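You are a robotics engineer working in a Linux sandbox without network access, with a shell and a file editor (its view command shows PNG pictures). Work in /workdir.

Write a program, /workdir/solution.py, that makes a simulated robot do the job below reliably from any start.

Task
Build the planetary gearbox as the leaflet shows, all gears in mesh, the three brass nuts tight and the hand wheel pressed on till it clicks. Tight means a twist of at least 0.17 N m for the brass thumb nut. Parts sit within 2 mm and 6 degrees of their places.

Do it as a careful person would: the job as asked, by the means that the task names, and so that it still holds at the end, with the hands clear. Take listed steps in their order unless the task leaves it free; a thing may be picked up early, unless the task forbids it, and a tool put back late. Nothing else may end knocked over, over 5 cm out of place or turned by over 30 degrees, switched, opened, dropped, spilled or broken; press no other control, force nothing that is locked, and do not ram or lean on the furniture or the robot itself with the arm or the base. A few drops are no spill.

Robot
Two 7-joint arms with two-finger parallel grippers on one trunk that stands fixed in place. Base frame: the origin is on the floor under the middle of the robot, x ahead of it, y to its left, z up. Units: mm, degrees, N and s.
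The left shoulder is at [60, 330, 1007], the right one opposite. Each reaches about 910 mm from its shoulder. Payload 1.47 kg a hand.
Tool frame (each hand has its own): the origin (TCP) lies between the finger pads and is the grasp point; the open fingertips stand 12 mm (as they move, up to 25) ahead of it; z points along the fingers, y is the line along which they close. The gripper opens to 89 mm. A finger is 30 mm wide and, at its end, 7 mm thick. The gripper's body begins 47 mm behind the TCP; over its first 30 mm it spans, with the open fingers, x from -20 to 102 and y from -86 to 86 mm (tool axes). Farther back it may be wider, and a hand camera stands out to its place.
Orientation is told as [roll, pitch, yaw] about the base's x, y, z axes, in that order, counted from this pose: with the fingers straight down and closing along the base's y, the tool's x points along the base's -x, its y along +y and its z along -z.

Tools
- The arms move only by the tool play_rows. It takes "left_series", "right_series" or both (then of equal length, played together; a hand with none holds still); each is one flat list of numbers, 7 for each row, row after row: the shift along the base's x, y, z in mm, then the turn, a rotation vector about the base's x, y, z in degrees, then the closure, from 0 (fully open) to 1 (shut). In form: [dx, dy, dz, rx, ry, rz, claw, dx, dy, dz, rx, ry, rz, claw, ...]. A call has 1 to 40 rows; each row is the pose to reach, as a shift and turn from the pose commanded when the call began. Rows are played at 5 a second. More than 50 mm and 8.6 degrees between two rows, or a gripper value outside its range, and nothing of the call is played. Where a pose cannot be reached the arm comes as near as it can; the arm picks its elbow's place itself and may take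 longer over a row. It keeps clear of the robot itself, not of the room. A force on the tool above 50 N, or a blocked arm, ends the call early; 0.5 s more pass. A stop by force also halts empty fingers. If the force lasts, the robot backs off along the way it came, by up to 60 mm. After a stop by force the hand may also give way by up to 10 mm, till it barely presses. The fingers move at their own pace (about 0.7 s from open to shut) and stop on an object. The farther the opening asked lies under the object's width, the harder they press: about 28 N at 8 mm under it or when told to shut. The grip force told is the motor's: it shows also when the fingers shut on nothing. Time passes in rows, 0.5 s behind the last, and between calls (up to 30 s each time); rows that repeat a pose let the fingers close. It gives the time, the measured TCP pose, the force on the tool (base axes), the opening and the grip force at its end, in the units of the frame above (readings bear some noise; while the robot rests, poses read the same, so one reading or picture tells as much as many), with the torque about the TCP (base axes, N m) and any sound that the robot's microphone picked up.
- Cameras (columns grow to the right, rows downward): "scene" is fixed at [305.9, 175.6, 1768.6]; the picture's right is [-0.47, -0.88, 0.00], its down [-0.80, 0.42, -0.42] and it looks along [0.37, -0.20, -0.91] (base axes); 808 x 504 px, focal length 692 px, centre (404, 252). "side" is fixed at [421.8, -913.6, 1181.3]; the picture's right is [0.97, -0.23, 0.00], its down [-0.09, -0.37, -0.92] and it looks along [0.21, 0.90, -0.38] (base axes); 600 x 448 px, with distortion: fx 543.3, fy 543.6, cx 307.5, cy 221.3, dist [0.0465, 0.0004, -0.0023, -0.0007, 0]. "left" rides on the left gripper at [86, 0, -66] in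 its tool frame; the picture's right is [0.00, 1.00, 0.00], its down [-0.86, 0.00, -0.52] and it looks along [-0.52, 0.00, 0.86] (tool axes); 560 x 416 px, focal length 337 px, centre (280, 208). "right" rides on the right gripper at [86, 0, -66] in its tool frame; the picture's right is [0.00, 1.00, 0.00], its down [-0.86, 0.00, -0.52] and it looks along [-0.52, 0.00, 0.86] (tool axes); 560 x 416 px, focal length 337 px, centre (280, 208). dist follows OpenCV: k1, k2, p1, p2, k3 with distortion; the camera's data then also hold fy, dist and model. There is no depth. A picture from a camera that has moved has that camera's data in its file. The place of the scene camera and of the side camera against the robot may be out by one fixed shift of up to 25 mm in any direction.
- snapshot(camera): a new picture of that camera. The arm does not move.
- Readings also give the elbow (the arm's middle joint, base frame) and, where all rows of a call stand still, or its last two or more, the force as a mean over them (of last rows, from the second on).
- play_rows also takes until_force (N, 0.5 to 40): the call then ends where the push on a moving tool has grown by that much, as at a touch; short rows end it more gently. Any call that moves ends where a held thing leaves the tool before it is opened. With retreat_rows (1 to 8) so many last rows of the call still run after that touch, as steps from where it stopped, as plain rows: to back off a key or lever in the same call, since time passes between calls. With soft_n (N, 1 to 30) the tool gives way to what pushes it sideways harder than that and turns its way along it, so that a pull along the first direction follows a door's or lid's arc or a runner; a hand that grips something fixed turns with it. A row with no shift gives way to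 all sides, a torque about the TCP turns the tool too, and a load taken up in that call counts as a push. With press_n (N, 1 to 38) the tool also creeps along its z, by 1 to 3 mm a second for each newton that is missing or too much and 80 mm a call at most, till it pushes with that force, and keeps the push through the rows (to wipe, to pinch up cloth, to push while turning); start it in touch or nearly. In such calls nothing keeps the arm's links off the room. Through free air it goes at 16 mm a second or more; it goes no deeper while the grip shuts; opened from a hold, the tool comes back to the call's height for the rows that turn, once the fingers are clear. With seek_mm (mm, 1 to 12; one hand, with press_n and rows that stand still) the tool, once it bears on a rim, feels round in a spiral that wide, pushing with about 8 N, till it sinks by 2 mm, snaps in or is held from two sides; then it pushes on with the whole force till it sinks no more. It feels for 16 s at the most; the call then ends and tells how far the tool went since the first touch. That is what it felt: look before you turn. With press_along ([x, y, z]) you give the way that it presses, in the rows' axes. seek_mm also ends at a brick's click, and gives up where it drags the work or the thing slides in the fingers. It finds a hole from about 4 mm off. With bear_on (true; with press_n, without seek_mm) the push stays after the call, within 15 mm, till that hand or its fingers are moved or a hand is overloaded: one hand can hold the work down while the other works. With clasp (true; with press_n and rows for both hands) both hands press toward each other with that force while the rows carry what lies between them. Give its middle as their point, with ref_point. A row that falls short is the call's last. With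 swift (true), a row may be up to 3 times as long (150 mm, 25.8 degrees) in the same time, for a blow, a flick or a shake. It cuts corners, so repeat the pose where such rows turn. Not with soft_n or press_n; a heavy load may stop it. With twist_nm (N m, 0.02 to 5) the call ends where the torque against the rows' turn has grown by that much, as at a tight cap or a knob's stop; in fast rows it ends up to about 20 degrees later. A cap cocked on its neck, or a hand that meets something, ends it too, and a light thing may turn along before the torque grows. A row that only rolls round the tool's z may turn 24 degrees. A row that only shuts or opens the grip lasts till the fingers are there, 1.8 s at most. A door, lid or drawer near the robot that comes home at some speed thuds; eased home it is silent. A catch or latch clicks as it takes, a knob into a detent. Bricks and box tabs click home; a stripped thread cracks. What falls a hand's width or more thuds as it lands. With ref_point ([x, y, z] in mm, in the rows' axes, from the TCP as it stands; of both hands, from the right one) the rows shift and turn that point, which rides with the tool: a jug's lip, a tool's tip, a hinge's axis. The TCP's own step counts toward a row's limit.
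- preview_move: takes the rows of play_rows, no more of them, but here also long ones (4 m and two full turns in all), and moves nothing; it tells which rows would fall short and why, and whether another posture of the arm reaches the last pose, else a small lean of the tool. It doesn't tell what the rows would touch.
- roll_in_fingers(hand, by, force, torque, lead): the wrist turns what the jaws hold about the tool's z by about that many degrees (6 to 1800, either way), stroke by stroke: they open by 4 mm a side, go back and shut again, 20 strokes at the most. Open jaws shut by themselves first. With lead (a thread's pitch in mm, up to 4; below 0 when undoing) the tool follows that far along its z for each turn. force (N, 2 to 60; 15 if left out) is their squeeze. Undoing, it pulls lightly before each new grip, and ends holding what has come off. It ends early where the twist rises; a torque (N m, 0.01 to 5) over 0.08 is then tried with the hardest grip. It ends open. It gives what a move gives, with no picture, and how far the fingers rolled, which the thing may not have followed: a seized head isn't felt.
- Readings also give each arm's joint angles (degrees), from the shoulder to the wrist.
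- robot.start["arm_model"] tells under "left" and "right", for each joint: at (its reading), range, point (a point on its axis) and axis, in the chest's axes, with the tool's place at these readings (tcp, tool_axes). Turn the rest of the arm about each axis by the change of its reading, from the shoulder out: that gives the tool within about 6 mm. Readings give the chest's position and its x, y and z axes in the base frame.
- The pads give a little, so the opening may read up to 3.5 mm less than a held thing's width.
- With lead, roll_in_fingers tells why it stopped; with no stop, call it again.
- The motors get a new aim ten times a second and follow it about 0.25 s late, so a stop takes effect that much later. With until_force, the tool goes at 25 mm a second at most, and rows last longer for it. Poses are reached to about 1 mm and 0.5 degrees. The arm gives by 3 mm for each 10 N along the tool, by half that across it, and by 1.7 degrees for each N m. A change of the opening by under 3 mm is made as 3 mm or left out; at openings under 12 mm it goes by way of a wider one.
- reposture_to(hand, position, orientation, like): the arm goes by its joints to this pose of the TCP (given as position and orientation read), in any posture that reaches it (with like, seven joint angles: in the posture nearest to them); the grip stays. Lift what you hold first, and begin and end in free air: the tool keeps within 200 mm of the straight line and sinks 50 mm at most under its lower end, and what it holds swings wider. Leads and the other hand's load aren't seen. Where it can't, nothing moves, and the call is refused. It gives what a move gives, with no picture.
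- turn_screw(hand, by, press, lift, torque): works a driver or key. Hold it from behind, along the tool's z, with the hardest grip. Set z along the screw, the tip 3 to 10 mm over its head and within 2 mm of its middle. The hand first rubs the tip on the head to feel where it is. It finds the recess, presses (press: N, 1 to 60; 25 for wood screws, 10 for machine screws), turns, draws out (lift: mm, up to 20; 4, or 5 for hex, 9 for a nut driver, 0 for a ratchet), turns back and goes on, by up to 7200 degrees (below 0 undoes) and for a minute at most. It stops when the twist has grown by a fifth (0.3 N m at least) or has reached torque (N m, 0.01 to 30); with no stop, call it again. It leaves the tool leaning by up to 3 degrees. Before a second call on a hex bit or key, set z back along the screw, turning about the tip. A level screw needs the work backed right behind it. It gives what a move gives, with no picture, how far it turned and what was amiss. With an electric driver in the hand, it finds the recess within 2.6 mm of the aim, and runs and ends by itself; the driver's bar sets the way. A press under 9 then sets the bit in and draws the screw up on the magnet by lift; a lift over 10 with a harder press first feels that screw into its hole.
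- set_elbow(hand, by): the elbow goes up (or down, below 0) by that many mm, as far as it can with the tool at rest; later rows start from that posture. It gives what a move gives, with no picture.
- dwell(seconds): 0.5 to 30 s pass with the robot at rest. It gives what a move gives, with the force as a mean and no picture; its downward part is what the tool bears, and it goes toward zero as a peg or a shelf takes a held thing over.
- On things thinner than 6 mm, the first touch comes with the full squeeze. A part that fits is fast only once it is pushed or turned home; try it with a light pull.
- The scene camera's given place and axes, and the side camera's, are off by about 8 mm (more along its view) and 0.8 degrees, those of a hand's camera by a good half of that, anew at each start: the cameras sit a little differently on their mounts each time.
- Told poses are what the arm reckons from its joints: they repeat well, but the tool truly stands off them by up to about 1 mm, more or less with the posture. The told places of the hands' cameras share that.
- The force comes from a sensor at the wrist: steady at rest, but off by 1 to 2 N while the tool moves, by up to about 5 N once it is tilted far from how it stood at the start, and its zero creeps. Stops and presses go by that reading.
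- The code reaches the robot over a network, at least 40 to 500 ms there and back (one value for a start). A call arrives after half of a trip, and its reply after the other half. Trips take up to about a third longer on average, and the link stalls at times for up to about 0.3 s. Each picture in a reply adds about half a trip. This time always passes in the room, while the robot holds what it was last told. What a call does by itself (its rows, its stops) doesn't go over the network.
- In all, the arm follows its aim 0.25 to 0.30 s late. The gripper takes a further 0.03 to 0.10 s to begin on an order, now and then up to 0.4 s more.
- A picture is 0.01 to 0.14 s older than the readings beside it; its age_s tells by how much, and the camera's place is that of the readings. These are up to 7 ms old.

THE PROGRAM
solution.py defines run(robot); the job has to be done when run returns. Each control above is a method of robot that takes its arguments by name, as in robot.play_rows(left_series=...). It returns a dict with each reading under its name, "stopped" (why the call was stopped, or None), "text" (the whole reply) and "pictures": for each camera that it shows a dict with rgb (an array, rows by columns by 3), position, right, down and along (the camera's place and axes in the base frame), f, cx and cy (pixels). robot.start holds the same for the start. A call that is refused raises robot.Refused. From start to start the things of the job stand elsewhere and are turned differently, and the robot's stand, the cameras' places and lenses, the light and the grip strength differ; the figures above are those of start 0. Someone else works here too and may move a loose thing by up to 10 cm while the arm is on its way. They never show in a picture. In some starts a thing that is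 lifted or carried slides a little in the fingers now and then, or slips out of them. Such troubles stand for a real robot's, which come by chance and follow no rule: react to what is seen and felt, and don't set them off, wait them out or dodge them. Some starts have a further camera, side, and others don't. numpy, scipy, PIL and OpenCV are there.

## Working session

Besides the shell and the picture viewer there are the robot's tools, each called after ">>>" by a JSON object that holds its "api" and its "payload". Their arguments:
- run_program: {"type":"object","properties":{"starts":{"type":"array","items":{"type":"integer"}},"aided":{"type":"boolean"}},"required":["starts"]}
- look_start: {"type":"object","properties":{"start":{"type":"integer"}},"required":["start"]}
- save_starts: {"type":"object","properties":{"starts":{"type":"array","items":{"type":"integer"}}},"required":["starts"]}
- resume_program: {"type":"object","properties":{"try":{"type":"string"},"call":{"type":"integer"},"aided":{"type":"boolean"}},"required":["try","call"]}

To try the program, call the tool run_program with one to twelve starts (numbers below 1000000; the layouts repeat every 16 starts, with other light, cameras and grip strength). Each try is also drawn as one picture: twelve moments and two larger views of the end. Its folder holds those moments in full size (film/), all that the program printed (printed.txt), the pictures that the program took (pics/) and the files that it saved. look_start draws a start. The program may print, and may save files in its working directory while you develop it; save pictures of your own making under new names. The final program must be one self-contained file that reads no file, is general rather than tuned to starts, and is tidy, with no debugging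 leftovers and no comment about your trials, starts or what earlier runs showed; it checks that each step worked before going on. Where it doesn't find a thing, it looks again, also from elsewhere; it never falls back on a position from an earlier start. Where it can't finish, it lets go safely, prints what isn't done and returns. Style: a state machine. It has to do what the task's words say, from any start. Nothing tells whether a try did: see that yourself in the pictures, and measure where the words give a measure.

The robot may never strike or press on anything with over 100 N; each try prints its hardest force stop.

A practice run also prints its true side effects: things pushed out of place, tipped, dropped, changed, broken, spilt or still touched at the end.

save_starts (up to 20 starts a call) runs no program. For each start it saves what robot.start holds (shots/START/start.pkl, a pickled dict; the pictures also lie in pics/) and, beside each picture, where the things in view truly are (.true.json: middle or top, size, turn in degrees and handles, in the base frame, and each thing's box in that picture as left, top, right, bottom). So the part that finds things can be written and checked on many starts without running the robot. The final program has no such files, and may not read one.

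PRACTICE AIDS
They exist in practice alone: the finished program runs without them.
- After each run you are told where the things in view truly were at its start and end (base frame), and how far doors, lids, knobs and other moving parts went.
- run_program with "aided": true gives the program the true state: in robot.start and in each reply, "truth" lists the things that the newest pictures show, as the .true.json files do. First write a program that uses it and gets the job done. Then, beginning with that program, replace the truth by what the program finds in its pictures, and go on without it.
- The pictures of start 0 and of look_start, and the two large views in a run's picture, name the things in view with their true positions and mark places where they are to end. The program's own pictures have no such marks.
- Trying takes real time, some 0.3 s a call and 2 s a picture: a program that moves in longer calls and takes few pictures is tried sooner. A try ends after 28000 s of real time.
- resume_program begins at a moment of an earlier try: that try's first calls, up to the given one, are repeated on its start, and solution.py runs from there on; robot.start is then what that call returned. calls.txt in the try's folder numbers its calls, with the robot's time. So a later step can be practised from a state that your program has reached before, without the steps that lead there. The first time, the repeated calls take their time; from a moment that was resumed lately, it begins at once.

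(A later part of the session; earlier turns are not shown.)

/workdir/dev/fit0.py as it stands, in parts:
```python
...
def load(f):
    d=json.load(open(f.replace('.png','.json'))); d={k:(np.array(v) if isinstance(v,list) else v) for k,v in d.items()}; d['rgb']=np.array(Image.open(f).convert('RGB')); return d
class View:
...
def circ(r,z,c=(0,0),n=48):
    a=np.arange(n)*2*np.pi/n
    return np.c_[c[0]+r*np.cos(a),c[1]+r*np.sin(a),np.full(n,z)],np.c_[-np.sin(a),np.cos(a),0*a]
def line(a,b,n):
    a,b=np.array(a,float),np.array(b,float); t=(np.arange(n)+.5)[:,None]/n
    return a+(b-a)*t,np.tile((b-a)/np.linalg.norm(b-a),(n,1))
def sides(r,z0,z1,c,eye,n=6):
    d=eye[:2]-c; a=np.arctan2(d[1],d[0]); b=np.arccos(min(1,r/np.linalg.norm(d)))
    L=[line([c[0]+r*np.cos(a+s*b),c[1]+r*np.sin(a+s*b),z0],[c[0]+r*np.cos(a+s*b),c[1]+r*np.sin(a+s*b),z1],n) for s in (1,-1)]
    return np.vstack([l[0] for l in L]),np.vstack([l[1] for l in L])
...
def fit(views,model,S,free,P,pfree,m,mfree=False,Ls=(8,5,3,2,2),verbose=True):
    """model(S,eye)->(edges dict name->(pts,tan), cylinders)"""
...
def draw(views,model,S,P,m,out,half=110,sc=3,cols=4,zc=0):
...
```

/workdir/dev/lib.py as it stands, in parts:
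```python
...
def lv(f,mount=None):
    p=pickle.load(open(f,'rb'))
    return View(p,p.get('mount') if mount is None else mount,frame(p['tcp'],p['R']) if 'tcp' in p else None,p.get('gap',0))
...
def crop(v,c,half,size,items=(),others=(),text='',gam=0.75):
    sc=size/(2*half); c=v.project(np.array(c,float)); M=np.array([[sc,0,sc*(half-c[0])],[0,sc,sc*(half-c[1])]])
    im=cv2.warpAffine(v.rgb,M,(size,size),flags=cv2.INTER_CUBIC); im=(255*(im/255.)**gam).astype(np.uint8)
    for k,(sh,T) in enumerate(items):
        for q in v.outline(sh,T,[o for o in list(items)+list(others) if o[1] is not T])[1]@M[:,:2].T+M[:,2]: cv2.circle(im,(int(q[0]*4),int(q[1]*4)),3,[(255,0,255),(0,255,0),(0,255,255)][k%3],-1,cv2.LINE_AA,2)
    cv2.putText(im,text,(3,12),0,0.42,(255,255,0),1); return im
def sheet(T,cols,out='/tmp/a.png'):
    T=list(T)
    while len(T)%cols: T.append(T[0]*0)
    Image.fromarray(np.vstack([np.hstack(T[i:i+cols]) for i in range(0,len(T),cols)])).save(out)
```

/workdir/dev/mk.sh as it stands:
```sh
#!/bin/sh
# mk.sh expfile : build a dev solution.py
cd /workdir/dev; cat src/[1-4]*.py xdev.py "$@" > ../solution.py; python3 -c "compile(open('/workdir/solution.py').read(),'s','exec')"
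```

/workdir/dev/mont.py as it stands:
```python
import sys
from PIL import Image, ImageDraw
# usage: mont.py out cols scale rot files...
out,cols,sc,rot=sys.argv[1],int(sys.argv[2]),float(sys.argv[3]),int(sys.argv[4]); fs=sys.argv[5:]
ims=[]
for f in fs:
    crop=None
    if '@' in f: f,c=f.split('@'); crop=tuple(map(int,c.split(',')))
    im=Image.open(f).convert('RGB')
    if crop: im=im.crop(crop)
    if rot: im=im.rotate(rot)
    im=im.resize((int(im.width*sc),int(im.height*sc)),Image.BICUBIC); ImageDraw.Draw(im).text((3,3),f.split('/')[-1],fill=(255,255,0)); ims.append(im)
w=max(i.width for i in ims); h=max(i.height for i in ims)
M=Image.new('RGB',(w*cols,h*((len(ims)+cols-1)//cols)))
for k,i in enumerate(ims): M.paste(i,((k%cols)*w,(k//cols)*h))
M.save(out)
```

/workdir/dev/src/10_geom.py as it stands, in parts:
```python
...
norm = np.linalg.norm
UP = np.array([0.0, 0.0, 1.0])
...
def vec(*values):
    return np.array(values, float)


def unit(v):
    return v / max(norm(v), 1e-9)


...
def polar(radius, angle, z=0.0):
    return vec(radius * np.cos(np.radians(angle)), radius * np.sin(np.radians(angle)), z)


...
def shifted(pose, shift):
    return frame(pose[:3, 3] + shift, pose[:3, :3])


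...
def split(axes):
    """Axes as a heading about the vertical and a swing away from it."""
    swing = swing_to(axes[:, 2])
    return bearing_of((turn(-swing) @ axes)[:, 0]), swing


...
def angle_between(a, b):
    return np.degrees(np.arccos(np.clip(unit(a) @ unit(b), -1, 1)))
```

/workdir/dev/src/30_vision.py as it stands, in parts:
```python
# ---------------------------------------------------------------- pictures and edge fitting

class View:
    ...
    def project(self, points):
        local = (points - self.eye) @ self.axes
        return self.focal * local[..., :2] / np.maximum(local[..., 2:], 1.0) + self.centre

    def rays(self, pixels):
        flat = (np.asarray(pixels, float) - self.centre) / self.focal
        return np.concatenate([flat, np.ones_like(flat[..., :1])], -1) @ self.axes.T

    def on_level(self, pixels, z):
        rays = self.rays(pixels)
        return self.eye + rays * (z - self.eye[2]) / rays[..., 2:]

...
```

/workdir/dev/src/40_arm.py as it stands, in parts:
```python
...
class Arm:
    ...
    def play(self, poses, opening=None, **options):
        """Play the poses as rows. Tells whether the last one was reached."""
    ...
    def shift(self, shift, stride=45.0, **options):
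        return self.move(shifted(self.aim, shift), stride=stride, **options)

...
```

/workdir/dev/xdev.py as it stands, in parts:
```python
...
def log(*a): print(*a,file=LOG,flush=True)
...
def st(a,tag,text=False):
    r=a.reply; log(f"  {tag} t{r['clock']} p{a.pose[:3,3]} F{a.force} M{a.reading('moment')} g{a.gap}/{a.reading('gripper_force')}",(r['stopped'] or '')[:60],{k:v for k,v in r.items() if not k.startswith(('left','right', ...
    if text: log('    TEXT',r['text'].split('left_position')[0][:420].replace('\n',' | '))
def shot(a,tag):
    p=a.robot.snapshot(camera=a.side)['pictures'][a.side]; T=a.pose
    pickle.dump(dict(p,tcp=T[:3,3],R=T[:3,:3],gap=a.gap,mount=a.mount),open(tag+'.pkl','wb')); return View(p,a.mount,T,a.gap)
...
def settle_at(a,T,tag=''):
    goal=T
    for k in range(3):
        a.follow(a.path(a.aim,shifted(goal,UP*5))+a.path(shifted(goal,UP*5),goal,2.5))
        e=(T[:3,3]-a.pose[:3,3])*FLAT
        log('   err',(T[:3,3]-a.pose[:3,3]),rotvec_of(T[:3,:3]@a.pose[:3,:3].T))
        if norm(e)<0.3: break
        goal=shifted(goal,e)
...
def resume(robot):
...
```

```bash
cd /workdir/dev && sed -i "s/'text','clock','pict','truth'/'text','clock','pict','truth','arm_model'/" xdev.py && cat > exp3.py <<'E'
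def run(robot):
    try: go(robot)
    except Exception: log(traceback.format_exc()); print('EXC')
def go(robot):
    L,R,guess=resume(robot); a=R; a.opening=19.7; G=a.pose; st(a,'start')
    def back(off):
        a.shift(UP*12); a.aim=a.pose; settle_at(a,shifted(G,vec(*off,0)))
    for off in ((0,0),(0.3,0.5),(1.5,0)):
        back(off); a.shift(-UP*8,stride=0.4,until_force=4); st(a,f'slow{off}')
        back(off); a.play([a.aim]*6,press_n=5); st(a,f'press{off}')
        back(off); a.play([a.aim]*6,press_n=6,seek_mm=3); st(a,f'seek{off}'); log('   ',[l for l in a.reply['text'].split('\n') if not l.startswith(('left','right','chest','clock'))])
        back(off); A=a.aim; a.play([shifted(A,polar(0.9,72*k,-0.4*k)) for k in range(1,22)],until_force=6); st(a,f'wiggle{off}')
    back((0,0)); shot(a,'end')
E
./mk.sh state0.py exp3.py
```

```text
(no output)
```

>>> {"api": "resume_program", "payload": {"try": "010_start0", "call": 87}}

```text
start 0: the program ran to its end; ended at 321 s after 58 calls; force stops 5, the hardest at 50 N; side effects: gb big bearing is still touched; picture: runs/012_start0/film.png
truly, at the start (base frame, mm): gearbox base middle [715.0, -70.0, 796.0], turned -90.0 degrees; large bearing middle [638.0, -250.0, 758.0], turned -5.0 degrees; output carrier middle [812.0, -235.0, 771.0], turned -98.0 degrees; middle carrier middle [775.0, -430.0, 754.0], turned -84.0 degrees; planet gear middle [553.0, 82.0, 759.0], turned -173.0 degrees; planet gear middle [663.0, 179.0, 759.0], turned 100.0 degrees; planet gear middle [530.0, 135.0, 745.0], turned 161.0 degrees; planet gear middle [623.0, 272.0, 745.0], turned -153.0 degrees; planet gear middle [581.0, 228.0, 759.0], turned 10.0 degrees; planet gear middle [604.0, 80.0, 759.0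], turned -5.0 degrees; ring gear middle [762.0, 293.0, 756.0], turned -24.0 degrees; ring gear middle [750.0, 130.0, 763.0], turned -1.0 degrees; input sun gear middle [602.0, -23.0, 778.0], turned 128.0 degrees; gearbox cover middle [785.0, -328.0, 761.0], turned -90.0 degrees; small bearing middle [748.0, -192.0, 757.0], turned -41.0 degrees; shaft spacer middle [658.0, -204.0, 759.0], turned -68.0 degrees
truly, at the end (base frame, mm): gearbox base middle [619.0, -11.0, 796.0], turned -90.0 degrees; large bearing middle [622.0, -10.0, 796.0], turned -9.0 degrees; output carrier middle [812.0, -235.0, 771.0], turned -98.0 degrees; middle carrier middle [775.0, -430.0, 754.0], turned -84.0 degrees; planet gear middle [553.0, 82.0, 759.0], turned -173.0 degrees; planet gear middle [663.0, 179.0, 759.0], turned 100.0 degrees; planet gear middle [530.0, 135.0, 745.0], turned 161.0 degrees; planet gear middle [623.0, 272.0, 745.0], turned -153.0 degrees; planet gear middle [581.0, 228.0, 759.0], turned 10.0 degrees; planet gear middle [604.0, 80.0, 759.0], turned -5.0 degrees; ring gear middle [762.0, 293.0, 756.0], turned -24.0 degrees; ring gear middle [750.0, 130.0, 763.0], turned -1.0 degrees; input sun gear middle [588.0, -174.0, 778.0], turned 127.0 degrees; gearbox cover middle [785.0, -328.0, 761.0], turned -90.0 degrees; small bearing middle [748.0, -192.0, 757.0], turned -41.0 degrees; shaft spacer middle [658.0, -204.0, 759.0], turned -68.0 degrees
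```

```bash
cd /workdir && grep -v '^   err' $(ls -d runs/012*)/log.txt | cut -c1-330
```

```text
  start t207.9 p[620.8 -10.1 819.7] F[-0.4 -0.2 -0.3] M[0.05, -0.06, 0.01] g31.6/28.0  
  slow(0, 0) t216.2 p[620.9  -9.6 817. ] F[-0.8  0.1 -0.5] M[0.01, -0.13, 0.01] g31.6/27.7 stopped in row 13 (right hand): the force on the tool change 
  press(0, 0) t224.7 p[621.1 -10.  817.1] F[-3.3 -2.1  5. ] M[0.06, -0.04, 0.02] g31.6/27.9  
  seek(0, 0) t233.1 p[621.8 -10.1 817.1] F[-0.2  0.5  1.1] M[-0.05, -0.07, 0.0] g31.6/27.4 stopped in row 5 (right hand): the force on the tool passed  {'stops so far': '1, the hardest at 50 N'}
    ['stops so far: 1, the hardest at 50 N', 'stopped in row 5 (right hand): the force on the tool passed its limit at 50 N (the readings are from after the stop); the commanded pose is now the measured one']
  wiggle(0, 0) t240.9 p[620.4 -10.1 817.1] F[-1.4 -0.7  1.1] M[0.06, -0.17, -0.01] g31.6/28.2 stopped in row 16 (right hand): the force on the tool passed {'stops so far': '2, the hardest at 50 N'}
  slow(0.3, 0.5) t249.5 p[621.4 -10.2 817.3] F[-0.8 -0.3  0.1] M[0.0, -0.11, 0.01] g31.6/27.8 stopped in row 10 (right hand): the force on the tool change {'stops so far': '3, the hardest at 50 N'}
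  press(0.3, 0.5) t258.2 p[621.7 -10.2 817.3] F[-1.8 -2.2  4.5] M[0.07, -0.11, 0.02] g31.6/28.1  {'stops so far': '3, the hardest at 50 N'}
  seek(0.3, 0.5) t268.0 p[619.1 -10.3 816.8] F[-1.  -0.6  4. ] M[-0.12, -0.05, 0.02] g31.6/27.7 stopped in row 6 (right hand): the force on the tool passed  {'the right tool went since the first touch': [-2.2, -0.2, -0.6], 'stops so far': '4, the hardest at 50 N'}
    ['the right tool went since the first touch: [-2.2, -0.2, -0.6]', 'stops so far: 4, the hardest at 50 N', 'stopped in row 6 (right hand): the force on the tool passed its limit at 50 N (the readings are from after the stop); the commanded pose is now the measured one']
  wiggle(0.3, 0.5) t278.5 p[622.  -10.1 817.2] F[-2.  -0.4  2.8] M[-0.01, -0.1, 0.02] g31.6/28.0 stopped in row 16 (right hand): the force on the tool change {'stops so far': '4, the hardest at 50 N'}
  slow(1.5, 0) t288.8 p[622.  -10.2 817. ] F[-1.1 -0.6  0.8] M[0.03, -0.13, 0.01] g31.6/27.7 stopped in row 14 (right hand): the force on the tool change {'stops so far': '4, the hardest at 50 N'}
  press(1.5, 0) t297.3 p[622.6  -9.8 817.2] F[-2.9 -1.5  5.1] M[0.06, -0.1, 0.03] g31.6/28.3  {'stops so far': '4, the hardest at 50 N'}
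  seek(1.5, 0) t305.9 p[620.4 -11.9 817.4] F[-1.9  1.9  0.7] M[0.32, -0.4, 0.01] g31.6/28.4 stopped in row 6 (right hand): the force on the tool passed  {'the right tool went since the first touch': [-2.7, -2.2, 0.4], 'stops so far': '5, the hardest at 50 N'}
    ['the right tool went since the first touch: [-2.7, -2.2, 0.4]', 'stops so far: 5, the hardest at 50 N', 'stopped in row 6 (right hand): the force on the tool passed its limit at 50 N (the readings are from after the stop); the commanded pose is now the measured one']
  wiggle(1.5, 0) t313.6 p[623.9 -11.  817.1] F[-1.8 -0.4  2. ] M[0.01, -0.13, 0.01] g31.6/27.3 stopped in row 16 (right hand): the force on the tool change {'stops so far': '5, the hardest at 50 N'}
```

```bash
cd /workdir/dev && cat > m_base2.py <<'E'
from fit0 import *
import pickle
np.set_printoptions(suppress=True)
def base(S,eye):
    E={}; h=S['h']; c=[(h,h),(-h,h),(-h,-h),(h,-h)]
    L=[line((*c[i],S['zp']),(*c[(i+1)%4],S['zp']),24) for i in range(4)]; E['plate']=tuple(np.vstack(x) for x in zip(*L))
    E['disc']=circ(S['rd'],S['zd'],n=72); E['bore']=circ(S['rb'],S['zb']); cyl=[(0,0,S['rd'],S['rb'],S['zd']-8,S['zd'])]
    for k in range(3):
        q=S['R']*np.array([np.cos(k*2*np.pi/3),np.sin(k*2*np.pi/3)])
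        E[f'stud{k}']=sides(S['rs'],S['zd']+6,80,q,eye,14); E[f'tip{k}']=circ(S['rt'],S['zt'],q,12); E[f'pil{k}']=sides(S['rp'],12,S['zd']-4,q,eye,5); E[f'pt{k}']=circ(S['rp'],S['zpil'],q,16)
        cyl+=[(*q,S['rs'],0,8,S['zt']-1),(*q,S['rp'],0,8,S['zpil'])]
    return E,cyl
for side,z in (('left',754.1),('right',754.6)):
  for zd in (35.2,37.2):
    V=[View(pickle.load(open(f'/workdir/runs/009_start0/cal{side}{k}.pkl','rb'))) for k in range(4)]
    if side=='right': V+=[View(load(f'/workdir/runs/005_start0/pics/{k:03d}_right.png')) for k in (6,9,12,14,17,19,22,24,27)]
    S=dict(h=59.4,zp=10,rd=40.45,zd=zd,zb=zd,rb=16.1,R=46.15,rs=2.78,rt=2,zt=85,rp=7.8,zpil=zd)
    S,P,m=fit(V,base,S,[],[716,-70,z,0,0,0],[0,1,5],np.zeros(6),True,Ls=(12,8,5),verbose=False)
    S,P,m=fit(V,base,S,[k for k in S if k!='zt'],P,[0,1,5],m,True,Ls=(4,3,2,2))
draw([V[1],V[3],V[8],V[10]],base,S,P,m,'/tmp/a.png',half=110,sc=3,cols=2,zc=35)
E
python3 m_base2.py | cut -c1-250
```

```text
{'h': 59.26, 'zp': 10.3, 'rd': 40.16, 'zd': 35.73, 'zb': 34.73, 'rb': 16.22, 'R': 45.86, 'rs': 2.85, 'rt': 2.05, 'rp': 7.86, 'zpil': 35.07}
pose [716.01 -70.25 754.1    0.     0.    -0.37] mount [ 0.62 -0.64  0.63  0.07  3.77 -2.25]
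plate:n353,w0.87,e0.17 disc:n280,w0.77,e0.20 bore:n162,w0.90,e0.27 stud0:n112,w0.88,e0.31 tip0:n48,w0.81,e0.22 pil0:n22,w1.00,e0.14 pt0:n44,w0.86,e0.22 stud1:n112,w0.87,e0.23 tip1:n48,w0.82,e0.30 pil1:n30,w0.78,e0.30 pt1:n44,w0.83,e0.21 stud2:n112,w0
{'h': 59.26, 'zp': 10.28, 'rd': 40.16, 'zd': 35.72, 'zb': 34.7, 'rb': 16.23, 'R': 45.87, 'rs': 2.85, 'rt': 2.05, 'rp': 7.86, 'zpil': 35.06}
pose [716.01 -70.25 754.1    0.     0.    -0.36] mount [ 0.62 -0.63  0.62  0.06  3.77 -2.27]
plate:n353,w0.87,e0.18 disc:n280,w0.77,e0.19 bore:n164,w0.90,e0.28 stud0:n112,w0.87,e0.31 tip0:n48,w0.81,e0.20 pil0:n22,w1.00,e0.14 pt0:n44,w0.86,e0.22 stud1:n112,w0.87,e0.24 tip1:n48,w0.82,e0.27 pil1:n30,w0.78,e0.30 pt1:n44,w0.83,e0.21 stud2:n112,w0
{'h': 59.23, 'zp': 10.6, 'rd': 40.31, 'zd': 36.12, 'zb': 34.4, 'rb': 16.59, 'R': 46.08, 'rs': 2.78, 'rt': 2.0, 'rp': 7.82, 'zpil': 35.56}
pose [715.95 -69.45 754.6    0.     0.    -0.05] mount [-0.28 -0.24 -0.38 -0.4  -3.9  -0.92]
plate:n1076,w0.92,e0.22 disc:n892,w0.80,e0.30 bore:n458,w0.88,e0.40 stud0:n331,w0.86,e0.34 tip0:n132,w0.67,e0.32 pil0:n80,w0.89,e0.32 pt0:n137,w0.81,e0.32 stud1:n364,w0.86,e0.40 tip1:n156,w0.88,e0.36 pil1:n70,w0.95,e0.17 pt1:n142,w0.86,e0.36 stud2:n3
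{'h': 59.23, 'zp': 10.61, 'rd': 40.31, 'zd': 36.12, 'zb': 34.39, 'rb': 16.6, 'R': 46.08, 'rs': 2.78, 'rt': 2.0, 'rp': 7.82, 'zpil': 35.56}
pose [715.95 -69.45 754.6    0.     0.    -0.05] mount [-0.28 -0.24 -0.38 -0.4  -3.9  -0.93]
plate:n1076,w0.92,e0.22 disc:n892,w0.80,e0.30 bore:n456,w0.88,e0.40 stud0:n331,w0.86,e0.34 tip0:n132,w0.67,e0.32 pil0:n80,w0.89,e0.30 pt0:n137,w0.81,e0.32 stud1:n364,w0.86,e0.40 tip1:n156,w0.88,e0.36 pil1:n70,w0.95,e0.17 pt1:n142,w0.86,e0.36 stud2:n3
```

View /tmp/a.png

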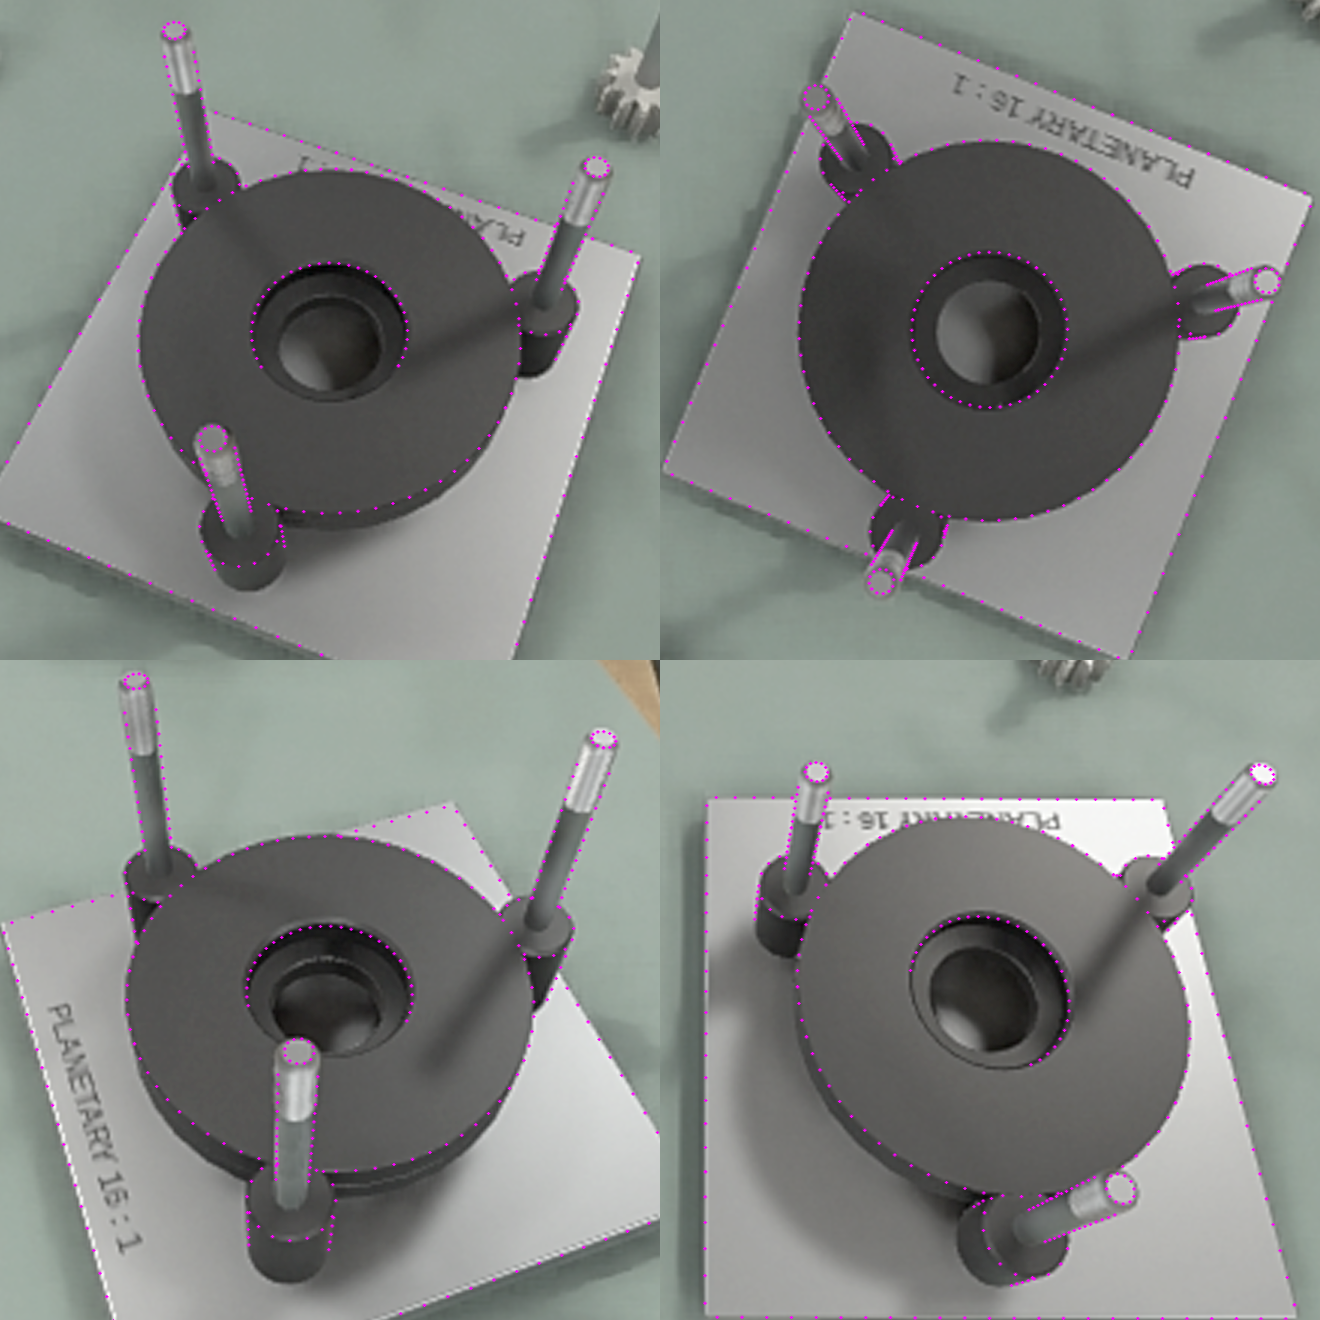

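```bash
cd /workdir
cd dev && python3 - <<'E'
from lib import *
T=[]
for i in range(16):
    s=pickle.load(open(f'/workdir/shots/{i}/start.pkl','rb')); v=View(s['pictures']['scene']); b=s['truth'][0]['centre']
    X,Y=np.meshgrid(np.arange(1150,480,-2.5),b[1]+np.arange(520,-520,-2.5),indexing='ij'); uv=v.project(np.stack([X,Y,0*X+745],-1)).astype(np.float32)
    im=cv2.remap(v.rgb,uv[...,0],uv[...,1],cv2.INTER_LINEAR); cv2.putText(im,f"{i} {b[0]:.0f},{b[1]:.0f} eye{v.eye.round(0)}",(3,12),0,0.42,(255,0,0),1); T.append(im)
sheet(T,4)
E
```

```text
Traceback (most recent call last):
  File "<stdin>", line 4, in <module>
KeyError: 'truth'
```

View /tmp/a.png

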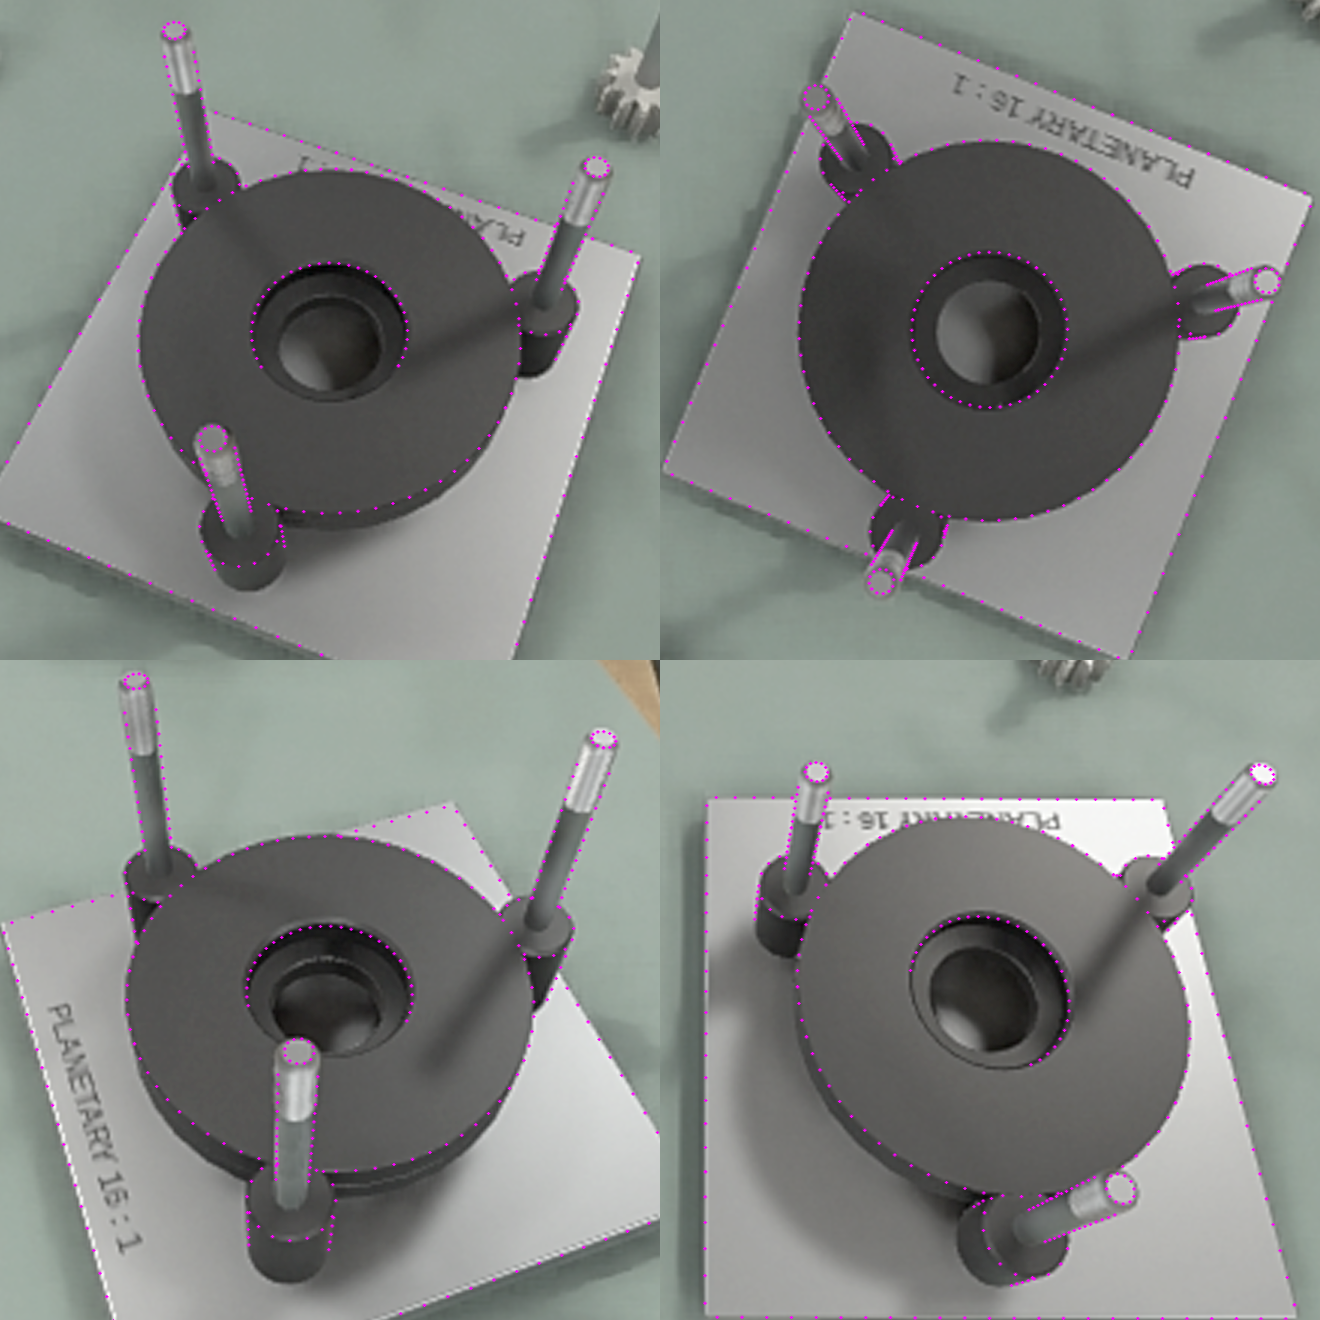

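```bash
cd /workdir/dev && ls ../shots/3 ../shots/3/pics; cat >> lib.py <<'E'
def truth(i):
    T={}
    for f in glob.glob(f'/workdir/shots/{i%16}/pics/*.true.json'):
        d=json.load(open(f)); d=d if isinstance(d,list) else [x for x in d.values() if isinstance(x,list)][0]
        for t in d: T[(t['name'],tuple(t['centre']))]=t
    return sorted(T.values(),key=lambda t:t['name']!='gearbox base')
E
python3 - <<'E'
from lib import *
T=[]
for i in range(16):
    s=pickle.load(open(f'/workdir/shots/{i}/start.pkl','rb')); v=View(s['pictures']['scene']); b=truth(i)[0]['centre']
    X,Y=np.meshgrid(np.arange(1150,480,-2.8),b[1]+np.arange(520,-520,-2.8),indexing='ij'); uv=v.project(np.stack([X,Y,0*X+745],-1)).astype(np.float32)
    im=cv2.remap(v.rgb,uv[...,0],uv[...,1],cv2.INTER_LINEAR); cv2.putText(im,f"{i} {b[0]:.0f},{b[1]:.0f} eye{v.eye.round(0)}",(3,12),0,0.42,(255,0,0),1); T.append(im)
sheet(T,4,'/tmp/b.png')
E
```

```text
../shots/3:
pics
start.pkl

../shots/3/pics:
000_left.json
000_left.png
000_left.true.json
000_right.json
000_right.png
000_right.true.json
000_scene.json
000_scene.png
000_scene.true.json
000_side.json
000_side.png
000_side.true.json
```

View /tmp/b.png

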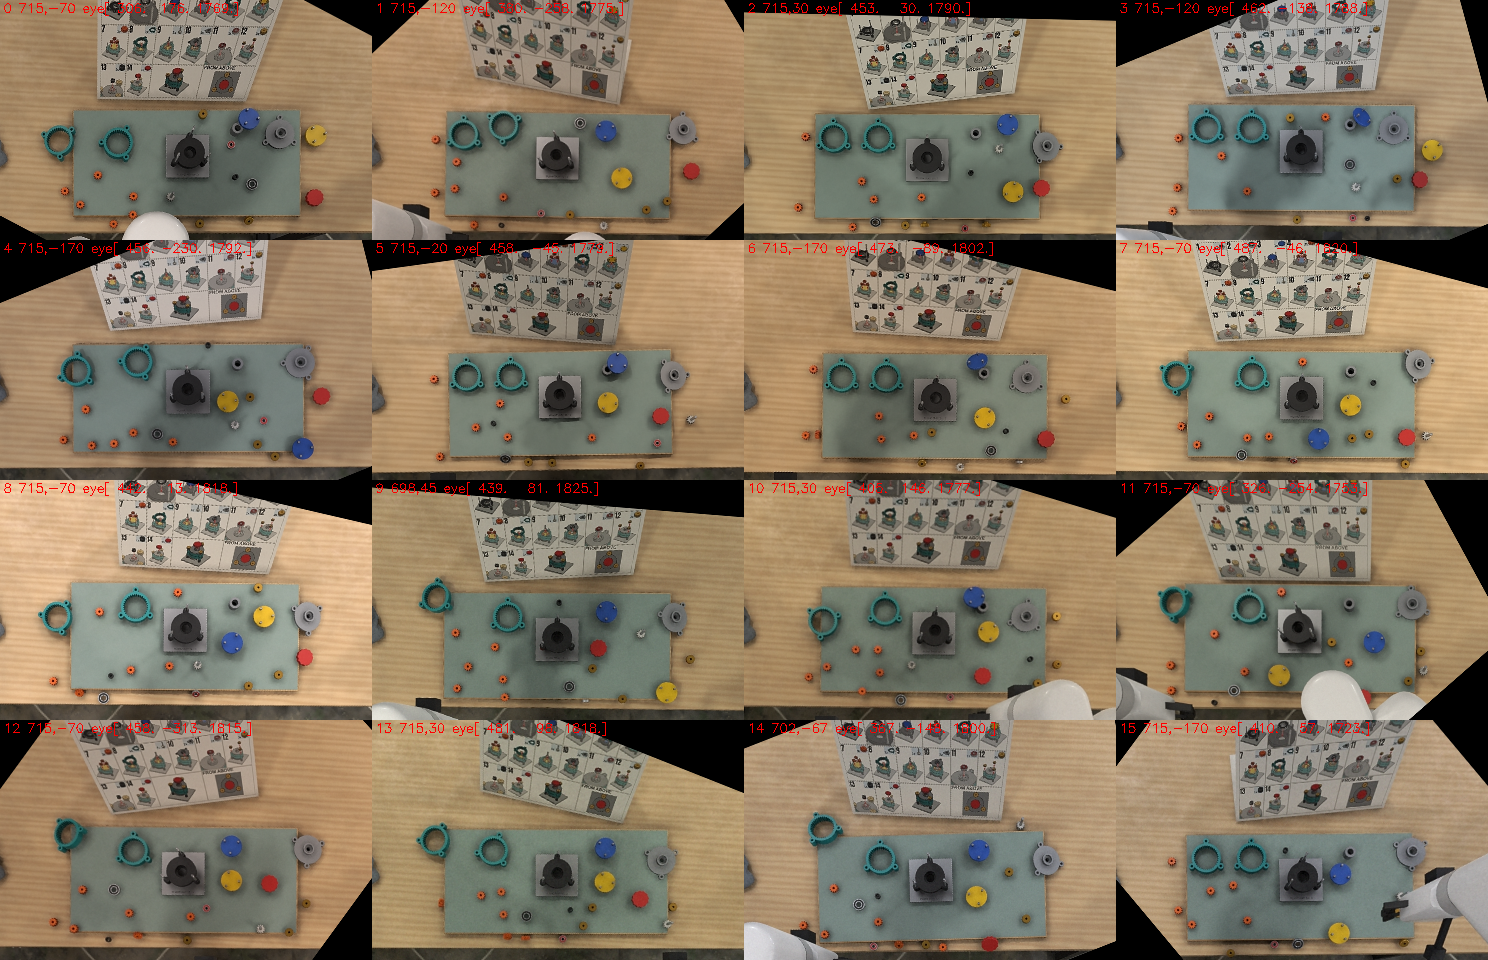

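```bash
cd /workdir/dev && python3 - <<'E'
from lib import *
s=pickle.load(open('/workdir/shots/0/start.pkl','rb')); v=View(s['pictures']['scene'])
a,b=v.on_level(vec(240,235),742),v.on_level(vec(462,148),742); e=unit(b-a); r=v.rays(vec(163,67)); t=((a-v.eye)@e)/(r@e); c=v.eye+t*r
print(a,b,norm(b-a),c,norm(c-a),angle_between(c-a,UP))
print([v.on_level(vec(*p),754) for p in ((209,269),(545,117),(640,253),(283,435))])
E
python3 mont.py /tmp/a.png 3 0.8 0 ../shots/0/pics/000_side.png ../shots/3/pics/000_side.png $(ls ../shots/{4,5,6,7,8,9,14}/pics/000_side.png 2>/dev/null | tail -1)
```

```text
[877.57 179.47 742.  ] [ 854.17 -229.37  742.  ] 409.50849283188023 [ 959.95  174.76 1071.2 ] 339.3880805137699 14.07206732068117
[array([837.72, 246.05, 754.  ]), array([ 835.58, -387.16,  754.  ]), array([ 540.07, -378.85,  754.  ]), array([543.93, 246.04, 754.  ])]
```

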